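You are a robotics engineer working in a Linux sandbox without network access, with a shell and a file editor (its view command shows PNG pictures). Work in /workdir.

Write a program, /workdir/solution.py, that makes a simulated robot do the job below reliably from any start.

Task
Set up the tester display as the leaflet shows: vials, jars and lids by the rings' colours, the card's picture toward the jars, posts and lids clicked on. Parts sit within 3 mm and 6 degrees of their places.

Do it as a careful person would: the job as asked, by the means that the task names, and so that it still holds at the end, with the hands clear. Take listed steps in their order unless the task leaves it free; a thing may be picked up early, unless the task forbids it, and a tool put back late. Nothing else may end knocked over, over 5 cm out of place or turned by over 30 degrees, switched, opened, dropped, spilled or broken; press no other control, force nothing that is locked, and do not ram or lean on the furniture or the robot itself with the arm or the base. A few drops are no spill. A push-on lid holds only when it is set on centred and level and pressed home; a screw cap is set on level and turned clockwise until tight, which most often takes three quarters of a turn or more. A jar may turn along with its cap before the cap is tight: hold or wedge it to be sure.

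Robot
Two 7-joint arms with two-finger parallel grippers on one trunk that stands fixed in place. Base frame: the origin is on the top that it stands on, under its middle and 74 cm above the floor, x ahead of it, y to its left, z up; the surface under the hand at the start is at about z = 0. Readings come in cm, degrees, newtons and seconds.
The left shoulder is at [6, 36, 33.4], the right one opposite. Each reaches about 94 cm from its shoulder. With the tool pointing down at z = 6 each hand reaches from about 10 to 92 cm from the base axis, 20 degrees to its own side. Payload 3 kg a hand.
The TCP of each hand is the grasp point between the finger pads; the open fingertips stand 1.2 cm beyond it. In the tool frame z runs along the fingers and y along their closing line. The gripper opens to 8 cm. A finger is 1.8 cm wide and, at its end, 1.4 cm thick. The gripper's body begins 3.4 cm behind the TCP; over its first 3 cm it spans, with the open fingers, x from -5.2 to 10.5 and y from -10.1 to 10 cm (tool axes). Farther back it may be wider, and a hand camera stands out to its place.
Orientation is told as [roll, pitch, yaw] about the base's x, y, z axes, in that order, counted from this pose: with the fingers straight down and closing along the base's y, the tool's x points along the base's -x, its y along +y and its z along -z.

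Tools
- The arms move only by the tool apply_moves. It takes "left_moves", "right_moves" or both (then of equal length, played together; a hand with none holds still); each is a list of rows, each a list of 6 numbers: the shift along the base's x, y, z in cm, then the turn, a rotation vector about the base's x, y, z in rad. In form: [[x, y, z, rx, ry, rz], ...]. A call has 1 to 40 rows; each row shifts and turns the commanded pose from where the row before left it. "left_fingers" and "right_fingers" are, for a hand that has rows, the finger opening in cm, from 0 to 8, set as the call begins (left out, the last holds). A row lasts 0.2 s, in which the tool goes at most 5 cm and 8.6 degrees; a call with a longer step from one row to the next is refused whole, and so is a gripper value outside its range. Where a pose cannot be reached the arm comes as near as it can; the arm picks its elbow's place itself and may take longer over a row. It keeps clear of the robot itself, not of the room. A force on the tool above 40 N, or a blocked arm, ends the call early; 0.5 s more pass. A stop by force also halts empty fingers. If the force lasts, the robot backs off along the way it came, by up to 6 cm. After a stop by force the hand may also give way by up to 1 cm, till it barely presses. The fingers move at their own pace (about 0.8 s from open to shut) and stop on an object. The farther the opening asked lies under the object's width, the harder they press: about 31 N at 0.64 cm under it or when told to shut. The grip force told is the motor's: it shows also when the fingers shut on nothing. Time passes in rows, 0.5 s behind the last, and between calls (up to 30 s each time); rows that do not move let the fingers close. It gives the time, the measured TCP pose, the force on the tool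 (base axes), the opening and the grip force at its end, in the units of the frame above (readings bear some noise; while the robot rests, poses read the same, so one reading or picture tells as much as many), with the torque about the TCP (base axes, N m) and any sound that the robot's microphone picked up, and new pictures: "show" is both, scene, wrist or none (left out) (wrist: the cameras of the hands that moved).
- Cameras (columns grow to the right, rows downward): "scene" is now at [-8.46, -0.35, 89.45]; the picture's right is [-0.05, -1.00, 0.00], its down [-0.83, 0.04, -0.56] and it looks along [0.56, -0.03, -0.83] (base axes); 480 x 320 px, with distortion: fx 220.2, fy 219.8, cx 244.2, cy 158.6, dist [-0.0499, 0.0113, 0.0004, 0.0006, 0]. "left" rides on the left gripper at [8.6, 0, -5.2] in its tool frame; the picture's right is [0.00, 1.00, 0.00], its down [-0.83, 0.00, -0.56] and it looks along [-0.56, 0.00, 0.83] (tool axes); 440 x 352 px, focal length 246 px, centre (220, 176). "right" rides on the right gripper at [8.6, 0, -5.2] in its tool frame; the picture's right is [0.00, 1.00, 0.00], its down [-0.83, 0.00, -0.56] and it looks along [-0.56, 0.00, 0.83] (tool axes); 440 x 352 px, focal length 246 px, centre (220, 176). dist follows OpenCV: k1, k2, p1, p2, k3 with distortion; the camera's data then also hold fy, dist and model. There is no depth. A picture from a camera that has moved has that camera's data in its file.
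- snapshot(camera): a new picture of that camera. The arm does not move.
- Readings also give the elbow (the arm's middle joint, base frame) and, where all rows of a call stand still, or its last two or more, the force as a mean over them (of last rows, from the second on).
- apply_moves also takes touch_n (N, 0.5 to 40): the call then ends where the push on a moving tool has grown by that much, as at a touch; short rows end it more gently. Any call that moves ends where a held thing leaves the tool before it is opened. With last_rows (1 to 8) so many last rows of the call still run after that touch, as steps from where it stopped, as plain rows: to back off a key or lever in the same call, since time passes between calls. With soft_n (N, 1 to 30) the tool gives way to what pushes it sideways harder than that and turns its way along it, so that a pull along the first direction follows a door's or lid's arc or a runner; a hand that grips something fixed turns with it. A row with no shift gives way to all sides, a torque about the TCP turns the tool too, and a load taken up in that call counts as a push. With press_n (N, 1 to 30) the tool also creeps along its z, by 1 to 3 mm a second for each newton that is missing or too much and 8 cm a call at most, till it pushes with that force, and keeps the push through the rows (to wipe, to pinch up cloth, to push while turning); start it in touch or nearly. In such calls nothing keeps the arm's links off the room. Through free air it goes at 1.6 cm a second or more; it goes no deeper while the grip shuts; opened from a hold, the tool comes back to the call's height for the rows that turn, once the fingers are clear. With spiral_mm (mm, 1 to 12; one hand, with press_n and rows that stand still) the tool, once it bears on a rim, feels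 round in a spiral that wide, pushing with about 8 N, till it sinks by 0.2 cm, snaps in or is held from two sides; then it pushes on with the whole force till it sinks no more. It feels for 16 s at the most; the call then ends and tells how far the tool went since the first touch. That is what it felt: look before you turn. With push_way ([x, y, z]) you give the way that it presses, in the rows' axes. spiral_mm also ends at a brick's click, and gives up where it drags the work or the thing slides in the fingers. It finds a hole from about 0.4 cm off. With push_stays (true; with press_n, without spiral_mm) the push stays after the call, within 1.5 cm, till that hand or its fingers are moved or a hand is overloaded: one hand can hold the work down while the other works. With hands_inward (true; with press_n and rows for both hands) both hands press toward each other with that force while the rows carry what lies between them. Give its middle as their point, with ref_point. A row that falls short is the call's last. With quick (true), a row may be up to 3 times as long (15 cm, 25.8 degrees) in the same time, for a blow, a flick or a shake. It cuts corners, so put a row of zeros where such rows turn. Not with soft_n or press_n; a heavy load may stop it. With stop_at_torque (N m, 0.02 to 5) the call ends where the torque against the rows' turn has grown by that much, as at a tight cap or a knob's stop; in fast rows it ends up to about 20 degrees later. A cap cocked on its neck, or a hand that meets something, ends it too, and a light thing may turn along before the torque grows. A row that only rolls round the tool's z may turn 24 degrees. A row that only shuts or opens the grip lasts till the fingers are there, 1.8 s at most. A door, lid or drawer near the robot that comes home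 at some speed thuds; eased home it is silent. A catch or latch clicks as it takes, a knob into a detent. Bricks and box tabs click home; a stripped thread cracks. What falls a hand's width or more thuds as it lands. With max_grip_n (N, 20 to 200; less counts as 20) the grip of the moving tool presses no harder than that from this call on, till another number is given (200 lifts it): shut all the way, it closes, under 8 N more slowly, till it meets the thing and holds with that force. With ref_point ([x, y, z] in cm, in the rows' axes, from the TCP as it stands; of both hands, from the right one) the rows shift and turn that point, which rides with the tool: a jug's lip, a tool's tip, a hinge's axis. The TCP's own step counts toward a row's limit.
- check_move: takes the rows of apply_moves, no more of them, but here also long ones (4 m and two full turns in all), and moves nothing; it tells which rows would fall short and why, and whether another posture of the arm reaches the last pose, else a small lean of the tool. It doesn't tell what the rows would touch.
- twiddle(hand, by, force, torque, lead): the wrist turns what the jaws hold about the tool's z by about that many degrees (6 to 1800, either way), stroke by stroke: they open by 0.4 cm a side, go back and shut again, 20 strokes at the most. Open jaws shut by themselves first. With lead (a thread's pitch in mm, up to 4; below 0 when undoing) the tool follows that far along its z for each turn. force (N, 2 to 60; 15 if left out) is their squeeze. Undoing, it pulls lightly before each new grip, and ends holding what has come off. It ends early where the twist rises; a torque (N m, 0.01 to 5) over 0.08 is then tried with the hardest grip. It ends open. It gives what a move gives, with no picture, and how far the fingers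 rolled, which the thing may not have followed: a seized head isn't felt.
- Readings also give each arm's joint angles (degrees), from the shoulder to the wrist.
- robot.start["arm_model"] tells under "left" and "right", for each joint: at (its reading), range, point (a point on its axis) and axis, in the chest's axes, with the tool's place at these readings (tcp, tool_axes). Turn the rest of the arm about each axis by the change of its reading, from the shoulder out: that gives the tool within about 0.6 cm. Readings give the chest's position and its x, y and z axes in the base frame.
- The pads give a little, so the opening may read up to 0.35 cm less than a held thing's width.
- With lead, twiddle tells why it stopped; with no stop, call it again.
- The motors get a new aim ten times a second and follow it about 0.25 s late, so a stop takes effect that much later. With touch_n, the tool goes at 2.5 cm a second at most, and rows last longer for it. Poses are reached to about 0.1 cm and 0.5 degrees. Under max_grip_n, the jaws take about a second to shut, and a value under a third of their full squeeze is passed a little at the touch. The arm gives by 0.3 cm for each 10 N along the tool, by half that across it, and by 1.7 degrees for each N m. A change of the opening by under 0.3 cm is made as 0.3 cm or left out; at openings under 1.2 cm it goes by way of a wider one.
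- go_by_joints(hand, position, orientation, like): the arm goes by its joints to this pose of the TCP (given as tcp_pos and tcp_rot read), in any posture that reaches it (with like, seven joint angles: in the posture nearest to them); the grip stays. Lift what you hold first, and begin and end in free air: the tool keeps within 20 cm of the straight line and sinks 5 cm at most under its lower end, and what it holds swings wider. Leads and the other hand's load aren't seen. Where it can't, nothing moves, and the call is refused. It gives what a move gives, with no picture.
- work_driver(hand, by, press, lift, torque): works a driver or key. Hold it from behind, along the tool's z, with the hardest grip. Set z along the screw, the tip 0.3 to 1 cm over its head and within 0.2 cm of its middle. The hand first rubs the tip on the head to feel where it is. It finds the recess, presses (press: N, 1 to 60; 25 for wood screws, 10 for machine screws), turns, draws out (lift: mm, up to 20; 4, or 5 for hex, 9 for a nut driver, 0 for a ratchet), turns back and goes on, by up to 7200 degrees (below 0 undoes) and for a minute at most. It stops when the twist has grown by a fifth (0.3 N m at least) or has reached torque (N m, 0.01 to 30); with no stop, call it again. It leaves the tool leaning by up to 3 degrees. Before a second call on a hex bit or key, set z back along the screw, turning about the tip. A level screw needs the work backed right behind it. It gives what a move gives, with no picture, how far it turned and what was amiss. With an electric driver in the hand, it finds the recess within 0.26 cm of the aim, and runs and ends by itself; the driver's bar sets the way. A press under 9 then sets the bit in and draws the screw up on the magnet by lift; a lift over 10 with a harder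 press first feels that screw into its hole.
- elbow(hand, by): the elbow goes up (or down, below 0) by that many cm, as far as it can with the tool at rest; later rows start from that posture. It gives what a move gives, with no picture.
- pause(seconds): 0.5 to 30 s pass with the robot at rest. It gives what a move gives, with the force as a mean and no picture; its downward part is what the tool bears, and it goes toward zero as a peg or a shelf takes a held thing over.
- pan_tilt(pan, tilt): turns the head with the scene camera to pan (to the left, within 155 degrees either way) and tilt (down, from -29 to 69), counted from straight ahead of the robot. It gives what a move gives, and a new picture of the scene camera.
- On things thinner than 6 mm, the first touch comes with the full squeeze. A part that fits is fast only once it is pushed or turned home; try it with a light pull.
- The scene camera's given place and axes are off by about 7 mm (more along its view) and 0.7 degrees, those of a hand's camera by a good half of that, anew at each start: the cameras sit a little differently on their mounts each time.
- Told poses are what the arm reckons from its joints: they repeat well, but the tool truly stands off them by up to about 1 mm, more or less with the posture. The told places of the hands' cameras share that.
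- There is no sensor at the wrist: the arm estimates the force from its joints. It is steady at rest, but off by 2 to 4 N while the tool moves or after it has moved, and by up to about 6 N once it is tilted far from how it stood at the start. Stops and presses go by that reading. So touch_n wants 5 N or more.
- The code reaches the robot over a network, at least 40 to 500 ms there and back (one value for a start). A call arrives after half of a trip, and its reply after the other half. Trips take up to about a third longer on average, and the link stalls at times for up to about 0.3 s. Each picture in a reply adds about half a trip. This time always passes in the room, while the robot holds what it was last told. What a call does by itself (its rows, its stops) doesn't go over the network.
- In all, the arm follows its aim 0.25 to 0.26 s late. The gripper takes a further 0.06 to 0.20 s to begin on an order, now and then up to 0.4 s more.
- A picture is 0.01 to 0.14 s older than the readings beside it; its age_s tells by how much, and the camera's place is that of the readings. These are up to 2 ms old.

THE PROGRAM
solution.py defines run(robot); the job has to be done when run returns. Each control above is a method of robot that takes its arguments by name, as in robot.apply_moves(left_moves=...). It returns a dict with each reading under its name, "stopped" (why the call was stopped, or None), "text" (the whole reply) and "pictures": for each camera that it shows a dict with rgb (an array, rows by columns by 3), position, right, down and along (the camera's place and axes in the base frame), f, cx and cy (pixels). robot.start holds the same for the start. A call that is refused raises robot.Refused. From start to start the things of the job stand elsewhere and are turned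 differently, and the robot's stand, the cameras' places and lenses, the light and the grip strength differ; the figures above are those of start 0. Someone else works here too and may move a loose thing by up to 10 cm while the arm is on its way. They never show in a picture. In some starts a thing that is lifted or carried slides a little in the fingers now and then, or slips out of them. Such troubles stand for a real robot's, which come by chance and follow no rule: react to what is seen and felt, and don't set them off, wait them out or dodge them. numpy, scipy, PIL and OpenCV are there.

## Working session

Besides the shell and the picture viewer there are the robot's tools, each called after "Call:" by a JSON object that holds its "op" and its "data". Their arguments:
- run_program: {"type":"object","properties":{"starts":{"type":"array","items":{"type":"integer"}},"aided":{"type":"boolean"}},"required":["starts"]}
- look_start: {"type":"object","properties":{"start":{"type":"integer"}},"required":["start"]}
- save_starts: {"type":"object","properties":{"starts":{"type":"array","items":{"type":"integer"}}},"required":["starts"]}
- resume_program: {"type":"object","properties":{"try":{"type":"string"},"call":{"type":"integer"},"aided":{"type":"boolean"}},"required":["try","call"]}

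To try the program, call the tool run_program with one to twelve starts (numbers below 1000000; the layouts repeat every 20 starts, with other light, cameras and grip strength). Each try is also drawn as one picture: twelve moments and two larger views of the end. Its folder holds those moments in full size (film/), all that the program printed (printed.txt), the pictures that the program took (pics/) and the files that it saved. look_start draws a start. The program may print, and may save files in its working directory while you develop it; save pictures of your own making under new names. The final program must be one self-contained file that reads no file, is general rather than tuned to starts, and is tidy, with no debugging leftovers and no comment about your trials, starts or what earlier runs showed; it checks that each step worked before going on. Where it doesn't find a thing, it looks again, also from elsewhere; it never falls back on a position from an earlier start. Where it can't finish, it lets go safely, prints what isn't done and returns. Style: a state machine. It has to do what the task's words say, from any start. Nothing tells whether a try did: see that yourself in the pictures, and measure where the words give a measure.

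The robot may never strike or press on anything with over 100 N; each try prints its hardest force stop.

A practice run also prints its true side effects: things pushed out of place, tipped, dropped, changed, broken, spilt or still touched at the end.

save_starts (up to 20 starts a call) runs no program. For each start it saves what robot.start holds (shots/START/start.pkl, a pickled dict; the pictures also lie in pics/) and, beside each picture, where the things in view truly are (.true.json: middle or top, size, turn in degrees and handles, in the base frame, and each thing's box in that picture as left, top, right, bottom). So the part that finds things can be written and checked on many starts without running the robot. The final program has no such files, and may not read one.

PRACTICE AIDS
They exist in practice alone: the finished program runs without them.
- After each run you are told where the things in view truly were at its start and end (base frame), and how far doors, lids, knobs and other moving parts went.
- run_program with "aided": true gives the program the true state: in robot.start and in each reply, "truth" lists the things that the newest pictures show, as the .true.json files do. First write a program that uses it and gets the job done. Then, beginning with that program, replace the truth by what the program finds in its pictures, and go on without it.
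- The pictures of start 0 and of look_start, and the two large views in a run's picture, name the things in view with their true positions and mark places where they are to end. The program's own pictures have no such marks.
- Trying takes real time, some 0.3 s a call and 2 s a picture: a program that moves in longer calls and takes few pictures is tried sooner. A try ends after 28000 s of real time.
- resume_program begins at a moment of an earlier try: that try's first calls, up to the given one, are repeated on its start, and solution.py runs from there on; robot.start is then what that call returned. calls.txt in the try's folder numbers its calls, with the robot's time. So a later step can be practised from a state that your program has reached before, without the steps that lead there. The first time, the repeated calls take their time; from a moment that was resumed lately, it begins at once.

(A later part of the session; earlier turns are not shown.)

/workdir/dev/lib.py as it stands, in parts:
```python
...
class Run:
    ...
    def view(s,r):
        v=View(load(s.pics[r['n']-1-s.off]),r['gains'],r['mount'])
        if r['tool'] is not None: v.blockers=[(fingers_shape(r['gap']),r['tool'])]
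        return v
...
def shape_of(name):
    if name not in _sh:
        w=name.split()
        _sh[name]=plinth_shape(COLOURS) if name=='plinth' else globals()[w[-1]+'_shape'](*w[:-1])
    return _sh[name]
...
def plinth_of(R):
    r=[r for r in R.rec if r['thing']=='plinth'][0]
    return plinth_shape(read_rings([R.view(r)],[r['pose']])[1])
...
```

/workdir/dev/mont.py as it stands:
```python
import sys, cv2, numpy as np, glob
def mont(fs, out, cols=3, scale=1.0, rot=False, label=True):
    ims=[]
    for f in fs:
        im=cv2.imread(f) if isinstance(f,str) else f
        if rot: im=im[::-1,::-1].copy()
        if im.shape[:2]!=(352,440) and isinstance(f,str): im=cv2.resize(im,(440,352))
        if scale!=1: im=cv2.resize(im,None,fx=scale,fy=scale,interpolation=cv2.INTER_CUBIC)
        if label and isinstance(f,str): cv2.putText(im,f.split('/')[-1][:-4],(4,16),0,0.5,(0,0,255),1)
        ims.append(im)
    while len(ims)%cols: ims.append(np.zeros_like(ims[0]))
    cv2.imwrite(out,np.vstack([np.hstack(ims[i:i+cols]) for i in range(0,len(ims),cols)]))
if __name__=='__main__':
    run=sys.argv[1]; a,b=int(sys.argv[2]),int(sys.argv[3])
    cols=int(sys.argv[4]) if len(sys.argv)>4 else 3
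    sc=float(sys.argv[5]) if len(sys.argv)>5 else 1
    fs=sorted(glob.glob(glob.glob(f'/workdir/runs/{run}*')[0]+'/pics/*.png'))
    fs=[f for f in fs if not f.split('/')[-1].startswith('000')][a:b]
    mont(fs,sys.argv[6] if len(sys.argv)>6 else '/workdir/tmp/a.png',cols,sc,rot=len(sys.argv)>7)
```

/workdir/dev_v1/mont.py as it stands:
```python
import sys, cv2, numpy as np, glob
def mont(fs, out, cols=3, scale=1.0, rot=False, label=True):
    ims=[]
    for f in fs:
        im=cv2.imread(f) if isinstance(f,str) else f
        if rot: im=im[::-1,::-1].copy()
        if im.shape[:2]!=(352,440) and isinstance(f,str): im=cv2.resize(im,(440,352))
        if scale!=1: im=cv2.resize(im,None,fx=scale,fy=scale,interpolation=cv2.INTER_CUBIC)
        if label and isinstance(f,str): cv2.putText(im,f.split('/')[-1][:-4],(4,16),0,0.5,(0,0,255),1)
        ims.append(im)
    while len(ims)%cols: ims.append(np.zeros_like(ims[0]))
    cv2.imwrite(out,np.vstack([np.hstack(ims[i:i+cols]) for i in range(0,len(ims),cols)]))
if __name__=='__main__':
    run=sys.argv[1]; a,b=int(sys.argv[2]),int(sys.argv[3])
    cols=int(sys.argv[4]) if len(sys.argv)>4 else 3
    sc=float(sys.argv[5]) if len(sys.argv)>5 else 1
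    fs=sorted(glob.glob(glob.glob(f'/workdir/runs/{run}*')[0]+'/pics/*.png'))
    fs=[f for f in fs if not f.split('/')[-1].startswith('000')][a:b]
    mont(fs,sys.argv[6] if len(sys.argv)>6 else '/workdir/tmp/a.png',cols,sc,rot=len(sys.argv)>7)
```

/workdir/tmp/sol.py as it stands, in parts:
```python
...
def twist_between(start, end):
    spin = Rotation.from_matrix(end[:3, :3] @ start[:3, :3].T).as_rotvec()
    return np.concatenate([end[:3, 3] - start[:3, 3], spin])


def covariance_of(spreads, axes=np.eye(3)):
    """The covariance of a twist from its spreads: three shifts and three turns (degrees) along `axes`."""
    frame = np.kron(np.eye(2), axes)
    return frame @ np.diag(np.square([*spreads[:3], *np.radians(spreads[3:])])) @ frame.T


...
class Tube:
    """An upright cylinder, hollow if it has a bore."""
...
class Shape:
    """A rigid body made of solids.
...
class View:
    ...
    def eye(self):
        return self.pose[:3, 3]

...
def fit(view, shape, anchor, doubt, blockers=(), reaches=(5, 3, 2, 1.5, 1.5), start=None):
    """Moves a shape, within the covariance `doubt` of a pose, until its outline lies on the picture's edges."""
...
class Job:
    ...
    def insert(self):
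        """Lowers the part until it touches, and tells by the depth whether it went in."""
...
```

View /workdir/tmp/a.png

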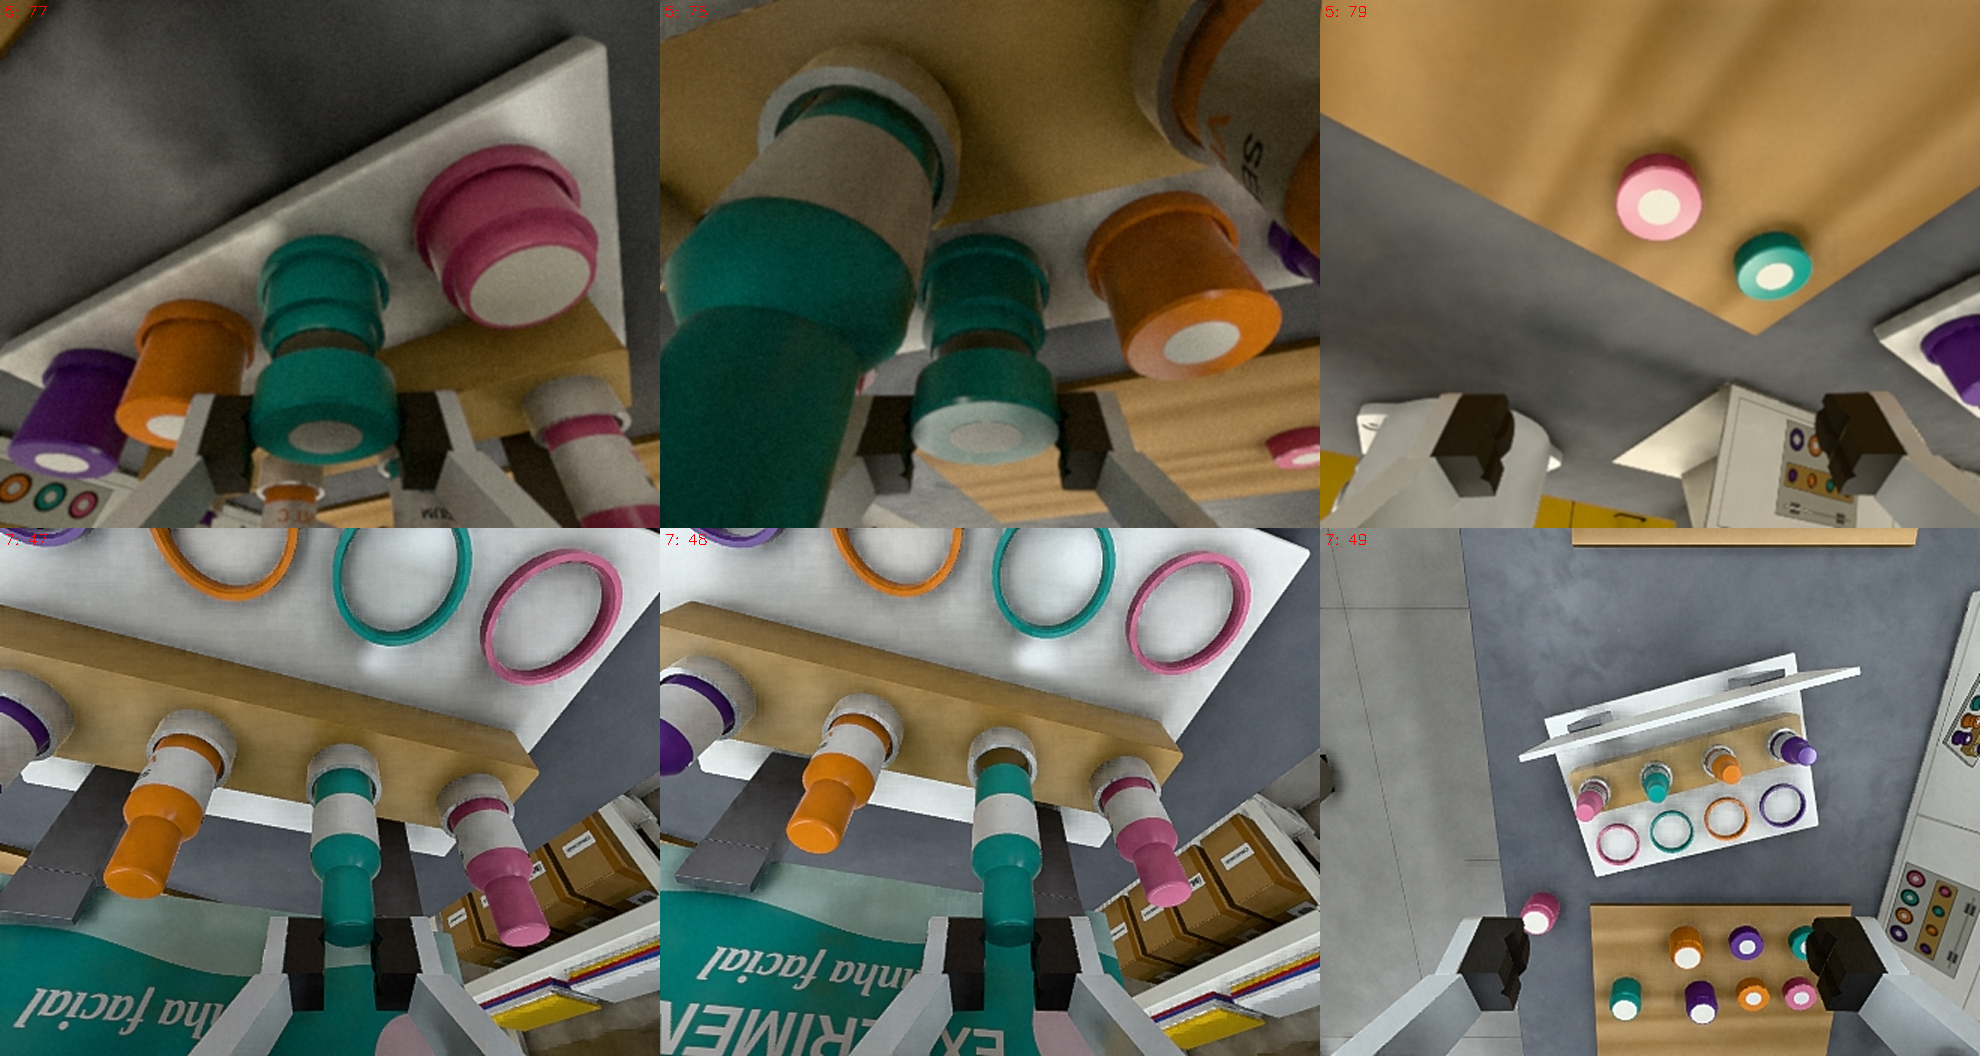

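```bash
cd /workdir/dev; cat > tune.py <<'EOF'
from lib import *
def cases_of(kind,reckinds,states,runs,limit=40,minq=.6):
    C=[]
    for d in runs:
        R=Run(d); P=plinth_of(R)
        for r in R.rec:
            if r['thing'].endswith(kind) and r['kind'] in reckinds and r['state'] in states and r['q']>minq and r['v']>.25 and (r['target'] or r['state']=='align'):
                C.append((R,r,P))
    C=[C[i] for i in np.linspace(0,len(C)-1,min(limit,len(C))).astype(int)]
    return [(R.view(r),r,[(P if n=='plinth' else shape_of(n),p) for n,p in r['others']]) for R,r,P in C]
def ev(C,mk,p):
    S={};out=[]
    for v,r,B in C:
        c=r['thing'].split()[0]
        if c not in S: S[c]=mk(c,*p)
        m=fit(v,S[c],r['pose'],covariance_of((.3,.3,.3,3,3,3)),B,(2.5,1.5,1.5,1.5))
        f=np.kron(np.eye(2),r['tool'][:3,:3].T)
        out.append([m.quality,*(f@twist_between(r['pose'],m.pose)*[1,1,1,57,57,57])[[0,2,4]]])
    return np.mean(out,0)
def tune(sets,mk,p,steps,rounds=2):
    p=list(p); sc=lambda p: np.mean([ev(C,mk,p)[0] for C in sets])
    best=sc(p); print('start',p,[ev(C,mk,p).round(3).tolist() for C in sets],flush=True)
    for _ in range(rounds):
        for i,s in enumerate(steps):
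            for d in (s,-s):
                moved=False
                while s:
                    q=list(p); q[i]=round(q[i]+d,3); x=sc(q)
                    if x>best+.002: best,p,moved=x,q,True
                    else: break
                if moved: break
    print('end  ',p,[ev(C,mk,p).round(3).tolist() for C in sets],flush=True)
RUNS=[f'015_start{s}' for s in range(4,12)]
EOF
cat > /workdir/tmp/a.py <<'EOF'
import sys; sys.path.insert(0,'/workdir/dev')
from tune import *
mk=lambda c,r,h,rt,hs,rw,z0: Shape([Tube(c,r,(z0,hs)),Tube(c,rt,(hs,h)),Tube('white',rw,(h,h+.02))],0)
tune([cases_of('lid',('held',),('align',),RUNS,24),cases_of('lid',('match',),('approach',),RUNS,24)],mk,[1.88,1.28,1.87,1.15,.9,0],[.02,.03,.04,.05,.02,0])
EOF
cat > /workdir/tmp/b.py <<'EOF'
import sys; sys.path.insert(0,'/workdir/dev')
from tune import *
mk=lambda c,r,hs,rn,h,rw,z0,rb: Shape([Tube(c,rb,(0,z0)),Tube(c,r,(z0,hs)),Tube(c,rn,(hs,h)),Tube('white',rw,(h,h+.03))],0)
tune([cases_of('jar',('held',),('align',),RUNS,16),cases_of('jar',('match',),('align',),RUNS,16),cases_of('jar',('match',),('approach',),RUNS,16)],mk,[1.88,2.4,1.56,3.08,1.38,.1,1.87],[.02,.04,.02,.03,.02,.05,.04])
EOF
python3 /workdir/tmp/a.py & sleep 3; python3 /workdir/tmp/b.py; wait
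```

```text
start [1.88, 1.28, 1.87, 1.15, 0.9, 0] [[0.876, -0.001, -0.001, -0.095], [0.889, 0.013, -0.024, -0.031]]
start [1.88, 2.4, 1.56, 3.08, 1.38, 0.1, 1.87] [[0.853, 0.022, -0.009, 0.102], [0.898, 0.044, -0.019, 0.416], [0.818, 0.031, -0.024, 0.24]]
end   [1.92, 1.34, 1.83, 1.15, 0.92, 0] [[0.964, -0.226, 0.185, -0.615], [0.924, -0.163, 0.238, -1.164]]
end   [1.9, 2.4, 1.52, 3.08, 1.38, 0.1, 1.87] [[0.887, 0.006, -0.002, 0.066], [0.922, -0.006, 0.041, 0.471], [0.888, 0.027, -0.022, 0.155]]
```

```bash
cd /workdir/dev && ls && wc -l p*.py tail.py && cat p1_geom.py p2_parts.py
```

```text
build.sh
col.py
e1.py
e2.py
e3.py
e4.py
e5.py
e6.py
ed.py
ins.py
lg.sh
lib.py
meas0.py
meas1.py
meas2.py
mont.py
p1_geom.py
p2_parts.py
p3_vision.py
p4_arm.py
p5_world.py
p6_plan.py
p7_job.py
sim_plan.py
t_box.py
t_feat.py
t_fit.py
t_parts.py
t_scene.py
tail.py
tune.py
xlib.py
  247 p1_geom.py
   84 p2_parts.py
  338 p3_vision.py
  177 p4_arm.py
  249 p5_world.py
  146 p6_plan.py
  407 p7_job.py
  129 tail.py
 1777 total
"""Sets up the tester display in the leaflet's order: posts, riser, card, vials, jars, lids.

Lengths are in cm and angles in degrees. A pose is a 4 x 4 matrix in the base frame. A part's
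own frame has its origin in the middle of its underside, z up and x along its length.
"""
from dataclasses import dataclass
from functools import cache

import cv2
import numpy as np
from scipy.optimize import least_squares, linear_sum_assignment
from scipy.spatial.transform import Rotation

# ------------------------------------------------------------------------------------ poses

UP = np.array([0.0, 0.0, 1.0])
TOOL_DOWN = np.diag([-1.0, 1.0, -1.0])


def turn(axis, degrees):
    return Rotation.from_euler(axis, degrees, degrees=True).as_matrix()


def pose_of(position=(0, 0, 0), axes=None):
    pose = np.eye(4)
    pose[:3, 3] = position
    if axes is not None:
        pose[:3, :3] = axes
    return pose


def upright(x, y, z, yaw=0.0):
    return pose_of((x, y, z), turn("z", yaw))


def inverse(pose):
    axes = pose[:3, :3].T
    return pose_of(-axes @ pose[:3, 3], axes)


def apply(pose, points):
    return np.asarray(points, float) @ pose[:3, :3].T + pose[:3, 3]


def shifted(pose, shift):
    return pose_of(pose[:3, 3] + shift, pose[:3, :3])


def raised(pose, height):
    return shifted(pose, (height - pose[2, 3]) * UP)


def nudged(pose, twist):
    """The pose shifted by twist[:3] and turned about its origin by twist[3:] (radians)."""
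    return pose_of(pose[:3, 3] + twist[:3], cv2.Rodrigues(np.array(twist[3:], float))[0] @ pose[:3, :3])


def twist_between(start, end):
    spin = Rotation.from_matrix(end[:3, :3] @ start[:3, :3].T).as_rotvec()
    return np.concatenate([end[:3, 3] - start[:3, 3], spin])


def covariance_of(spreads, axes=np.eye(3)):
    """The covariance of a twist from its spreads: three shifts and three turns (degrees) along `axes`."""
    frame = np.kron(np.eye(2), axes)
    return frame @ np.diag(np.square([*spreads[:3], *np.radians(spreads[3:])])) @ frame.T


def yaw_of(pose):
    return float(np.degrees(np.arctan2(pose[1, 0], pose[0, 0])))


def tilt_of(pose):
    return float(np.degrees(np.arccos(np.clip(pose[2, 2], -1, 1))))


def wrap(angle, period=360.0):
    return (angle + period / 2) % period - period / 2


def unit(vectors):
    vectors = np.asarray(vectors, float)
    return vectors / np.maximum(np.linalg.norm(vectors, axis=-1, keepdims=True), 1e-9)


def tool_axes(heading, lean=0.0):
    """Fingers down, the camera looking toward `heading`, the hand leaning to the camera's side."""
    return turn("z", heading) @ turn("y", -lean) @ TOOL_DOWN


# ----------------------------------------------------------------------------------- solids


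class Box:
    def __init__(self, paint, x, y, z):
        self.paint = paint
        self.low, self.high = np.array([x, y, z], float).T
        self.middle, self.half = (self.low + self.high) / 2, (self.high - self.low) / 2

    def hit(self, eye, rays):
        """How far along each ray the solid is met (inf if not), and the axis of the face met."""
        safe = np.where(np.abs(rays) < 1e-9, 1e-9, rays)
        first, second = (self.low - eye) / safe, (self.high - eye) / safe
        entries = np.minimum(first, second)
        near, far = entries.max(axis=1), np.maximum(first, second).min(axis=1)
        return np.where((near < far) & (near > 0), near, np.inf), entries.argmax(axis=1)

    def distance(self, points):
        beyond = np.abs(points - self.middle) - self.half
        return np.linalg.norm(np.maximum(beyond, 0), axis=-1) + np.minimum(beyond.max(axis=-1), 0)

    def edges(self, eye, spacing):
        """Points along the lines that may show in a picture, and the lines' directions."""
        points, tangents = [], []
        for axis in range(3):
            along = spread(self.half[axis], spacing)
            for first in (-1, 1):
                for second in (-1, 1):
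                    corner = self.middle + np.roll([0, first, second], axis) * self.half
                    points.append(corner + np.outer(along, np.eye(3)[axis]))
                    tangents.append(np.tile(np.eye(3)[axis], (len(along), 1)))
        return np.vstack(points), np.vstack(tangents)


class Tube:
    """An upright cylinder, hollow if it has a bore."""

    def __init__(self, paint, radius, z, bore=0.0, at=(0.0, 0.0)):
        self.paint, self.radius, self.bore = paint, radius, bore
        self.low, self.high = np.array([*np.subtract(at, radius), z[0]]), np.array([*np.add(at, radius), z[1]])
        self.middle, self.half = (self.low + self.high) / 2, (self.high - self.low) / 2

    def hit(self, eye, rays):
        eye = eye - self.middle
        square = np.maximum((rays[:, :2] ** 2).sum(axis=1), 1e-12)
        closest = -(rays[:, :2] @ eye[:2]) / square
        miss = eye[:2] @ eye[:2] - square * closest ** 2
        hits = []
        for radius, side in ((self.radius, -1), (self.bore, 1)):
            reach = closest + side * np.sqrt(np.maximum(radius ** 2 - miss, 0) / square)
            met = (miss < radius ** 2 - 1e-9) & (np.abs(eye[2] + reach * rays[:, 2]) <= self.half[2])
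            hits.append(np.where(met & (reach > 0), reach, np.inf))
        rise = np.where(np.abs(rays[:, 2]) < 1e-9, 1e-9, rays[:, 2])
        reach = (-np.sign(rise) * self.half[2] - eye[2]) / rise
        off = np.linalg.norm(eye[:2] + reach[:, None] * rays[:, :2], axis=1)
        hits.append(np.where((off <= self.radius) & (off >= self.bore) & (reach > 0), reach, np.inf))
        return np.min(hits, axis=0), np.where(np.argmin(hits, axis=0) == 2, 2, 0)

    def distance(self, points):
        offset = points - self.middle
        beyond = np.stack([np.linalg.norm(offset[..., :2], axis=-1) - self.radius,
                           np.abs(offset[..., 2]) - self.half[2]], axis=-1)
        return np.linalg.norm(np.maximum(beyond, 0), axis=-1) + np.minimum(beyond.max(axis=-1), 0)

    def edges(self, eye, spacing):
        points, tangents = [], []
        for radius in (self.radius, self.bore) if self.bore else (self.radius,):
            angle = np.linspace(0, 2 * np.pi, max(10, int(2 * np.pi * radius / spacing)), endpoint=False)
            outward = np.stack([np.cos(angle), np.sin(angle), 0 * angle], axis=1)
            for side in (-1, 1):
                points.append(self.middle + radius * outward + side * self.half[2] * UP)
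                tangents.append(np.cross(UP, outward))
        toward = (eye - self.middle)[:2]
        if np.hypot(*toward) > self.radius:
            along = spread(self.half[2], spacing)
            for side in (-1, 1):
                angle = np.arctan2(toward[1], toward[0]) + side * np.arccos(self.radius / np.hypot(*toward))
                flank = self.middle + self.radius * np.array([np.cos(angle), np.sin(angle), 0])
                points.append(flank + np.outer(along, UP))
                tangents.append(np.tile(UP, (len(along), 1)))
        return np.vstack(points), np.vstack(tangents)


class Slanted:
    """A solid that is set at a pose of its own within its body."""

    def __init__(self, solid, pose):
        self.solid, self.pose, self.back, self.paint = solid, pose, inverse(pose), solid.paint

    def hit(self, eye, rays):
        return self.solid.hit(apply(self.back, eye), rays @ self.pose[:3, :3])

    def distance(self, points):
        return self.solid.distance(apply(self.back, points))

    def edges(self, eye, spacing):
        points, tangents = self.solid.edges(apply(self.back, eye), spacing)
        return apply(self.pose, points), tangents @ self.pose[:3, :3].T


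def spread(half, spacing):
    count = max(1, int(round(2 * half / spacing)))
    return ((np.arange(count) + 0.5) / count * 2 - 1) * half


class Shape:
    """A rigid body made of solids.

    `symmetry` is the turn about z that maps it onto itself (0: any). `cue` is a plainer shape to
    search for in its stead, and `ground` the paint that surrounds it, if that is known.
    """

    def __init__(self, solids, symmetry=360, cue=None, ground=None):
        self.solids, self.symmetry, self.cue, self.ground = solids, symmetry, cue or self, ground
        self.skin = self.edges(np.array([50.0, 0, 0]), 0.5)[0]
        self.middle = (self.skin.min(axis=0) + self.skin.max(axis=0)) / 2
        self.half = self.skin.max(axis=0) - self.middle
        self.radius = np.linalg.norm(self.half)
        self.templates = {}

    def edges(self, eye, spacing):
        points, tangents = zip(*(solid.edges(eye, spacing) for solid in self.solids))
        return np.vstack(points), np.vstack(tangents)

    def cast(self, eye, rays):
        """Per ray: how far the body is, which solid is met (-1: none), and the axis of the face met."""
        reach, face = np.array([solid.hit(eye, rays) for solid in self.solids]).transpose(1, 0, 2)
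        index, each = reach.argmin(axis=0), np.arange(len(rays))
        return reach[index, each], np.where(np.isfinite(reach[index, each]), index, -1), face[index, each]

    def distance(self, points):
        return min(solid.distance(points).min() for solid in self.solids)

    def nearest_alike(self, pose, other):
        """Of the poses that look just like `pose`, the one that is nearest to `other`."""
        axes = pose[:3, :3].T @ other[:3, :3]
        spin = np.degrees(np.arctan2(axes[1, 0] - axes[0, 1], axes[0, 0] + axes[1, 1]))
        return pose @ upright(0, 0, 0, spin - wrap(spin, self.symmetry) if self.symmetry else spin)

    def separation(self, pose, other):
        """How far any point of the body moves at most between two poses."""
        moves = apply(self.nearest_alike(pose, other), self.skin) - apply(other, self.skin)
        return np.linalg.norm(moves, axis=1).max()


def gap_between(shape, pose, other, other_pose, enough=4.0):
    """The clearance between two bodies, exact only where it is less than `enough`."""
    gap = enough
    for first, second, relative in ((shape, other, inverse(other_pose) @ pose),
                                    (other, shape, inverse(pose) @ other_pose)):
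        if np.linalg.norm(apply(relative, first.middle) - second.middle) > first.radius + second.radius + enough:
            break
        points = apply(relative, first.skin)
        points = points[np.all(np.abs(points - second.middle) < second.half + enough, axis=1)]
        if len(points):
            gap = min(gap, second.distance(points))
    return gap


# ------------------------------------------------------------------------ the kit and the hand

COLOURS = ("pink", "teal", "orange", "purple")
BOARD_TOP = 0.6                     # the parts stand on the table or on boards this thick
PLINTH_TOP, RISER_TOP, SLOT_FLOOR, JAR_SHOULDER = 1.4, 2.8, 6.2, 2.4
COLUMNS = (-8.7, -2.9, 2.9, 8.7)    # rings and collars, along the plinth
RING_ROW, RISER_ROW, POST_ROW, POST_SPAN = -5.5, 1.4, 7.1, 7.0


def both_ways(half):
    return -half, half


def plinth_shape(ring_colours):
    solids = [Box("white", both_ways(12.2), both_ways(8.8), (0.4, PLINTH_TOP - 0.02))]
    for x, colour in zip(COLUMNS, ring_colours):
        solids += [Tube(colour, 2.25, z, bore, (x, RING_ROW)) for z, bore in (((PLINTH_TOP, 2.03), 1.99), ((2.03, 2.17), 2.16))]
    for side in (-1, 1):
        solids.append(Tube("steel", 0.37, (PLINTH_TOP, 2.55), at=(side * 5.8, RISER_ROW)))
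        for offset in (-0.6, 0.6):
            solids.append(Tube("steel", 0.22, (PLINTH_TOP, 2.33), at=(side * POST_SPAN + offset, POST_ROW)))
    return Shape(solids, cue=Shape(solids[:1], 180))


def post_shape():
    return Shape([Box("grey", both_ways(1.3), both_ways(0.9), (0, SLOT_FLOOR - 0.01)),
                  Box("shade", both_ways(1.3), both_ways(0.29), (SLOT_FLOOR - 0.02, SLOT_FLOOR)),
                  *(Box("grey", both_ways(1.3), y, (SLOT_FLOOR - 0.02, 8.0)) for y in ((-0.9, -0.29), (0.29, 0.9)))], 180)


def riser_shape():
    collars = [Tube("white", 1.47, (RISER_TOP, 4.0), bore=1.24, at=(x, 0)) for x in COLUMNS]
    cue = Shape([Tube("steel", 1.47, (RISER_TOP, 4.0), at=(x, 0)) for x in COLUMNS], 180, ground="wood")
    return Shape([Box("wood", both_ways(10.8), both_ways(2.2), (0, RISER_TOP)), *collars], 180, cue)


def card_shape():
    """The picture is on the side of -y; the back is plain."""
    return Shape([Box("white", both_ways(10.0), (-0.19, 0.2), (0, 8.4)),
                  Box("print", both_ways(9.99), (-0.2, -0.18), (2.4, 8.39)),
                  Box("pale", both_ways(9.99), (-0.2, -0.18), (0.005, 2.4))])


def vial_shape(colour):
    return Shape([Tube(colour, 1.1, (0, 1.7)), Tube("white", 1.12, (1.7, 3.58)), Tube(colour, 1.1, (3.58, 4.0)),
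                  Tube(colour, 0.95, (4.0, 4.25)), Tube(colour, 0.75, (4.25, 6.28))], 0)


def jar_shape(colour):
    return Shape([Tube(colour, 1.88, (0, JAR_SHOULDER)), Tube(colour, 1.56, (JAR_SHOULDER, 3.08)),
                  Tube("white", 1.38, (3.08, 3.11))], 0)


def lid_shape(colour):
    return Shape([Tube(colour, 1.88, (0, 1.28)), Tube("white", 0.9, (1.28, 1.3))], 0)


def leaflet_shape():
    """The leaflet on its stand, facing -y."""
    sheet = Slanted(Box("white", both_ways(20.8), (0, 30.0), (-0.2, 0)), pose_of(axes=turn("x", 60)))
    return Shape([sheet, Box("white", both_ways(20.8), (0, 19.0), (0, 0.2))])


def fingers_shape(opening):
    solids = []
    for side in (-1, 1):
        for paint, half, inner, outer, z in (("black", 0.9, 0.0, 1.4, (-0.8, 1.2)), ("steel", 0.95, 0.3, 2.0, (-1.7, -0.8)),
                                             ("steel", 1.05, 0.9, 2.7, (-3.7, -1.7))):
            y = sorted((side * (opening / 2 + inner), side * (opening / 2 + outer)))
            solids.append(Box(paint, both_ways(half), y, z))
    return Shape(solids)


HAND_BODY = Shape([
    Box("white", both_ways(2.1), both_ways(10.3), (-7.0, -3.6)),
    Box("white", both_ways(3.1), both_ways(10.3), (-10.5, -7.0)),
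    Box("grey", (-5.25, -2.0), both_ways(1.7), (-8.0, -4.2)),
    Box("grey", (7.5, 11.2), both_ways(1.6), (-8.0, -4.2)),
    Box("grey", (2.0, 7.5), both_ways(0.7), (-10.0, -6.4)),
    Tube("white", 9.0, (-15.0, -10.5)),
    Tube("white", 5.5, (-30.0, -15.0))])
CAMERA_IN_TOOL = pose_of((8.6, 0, -5.2), np.array([[0, 1, 0], [-0.828, 0, -0.5608], [-0.5608, 0, 0.828]]).T)
```

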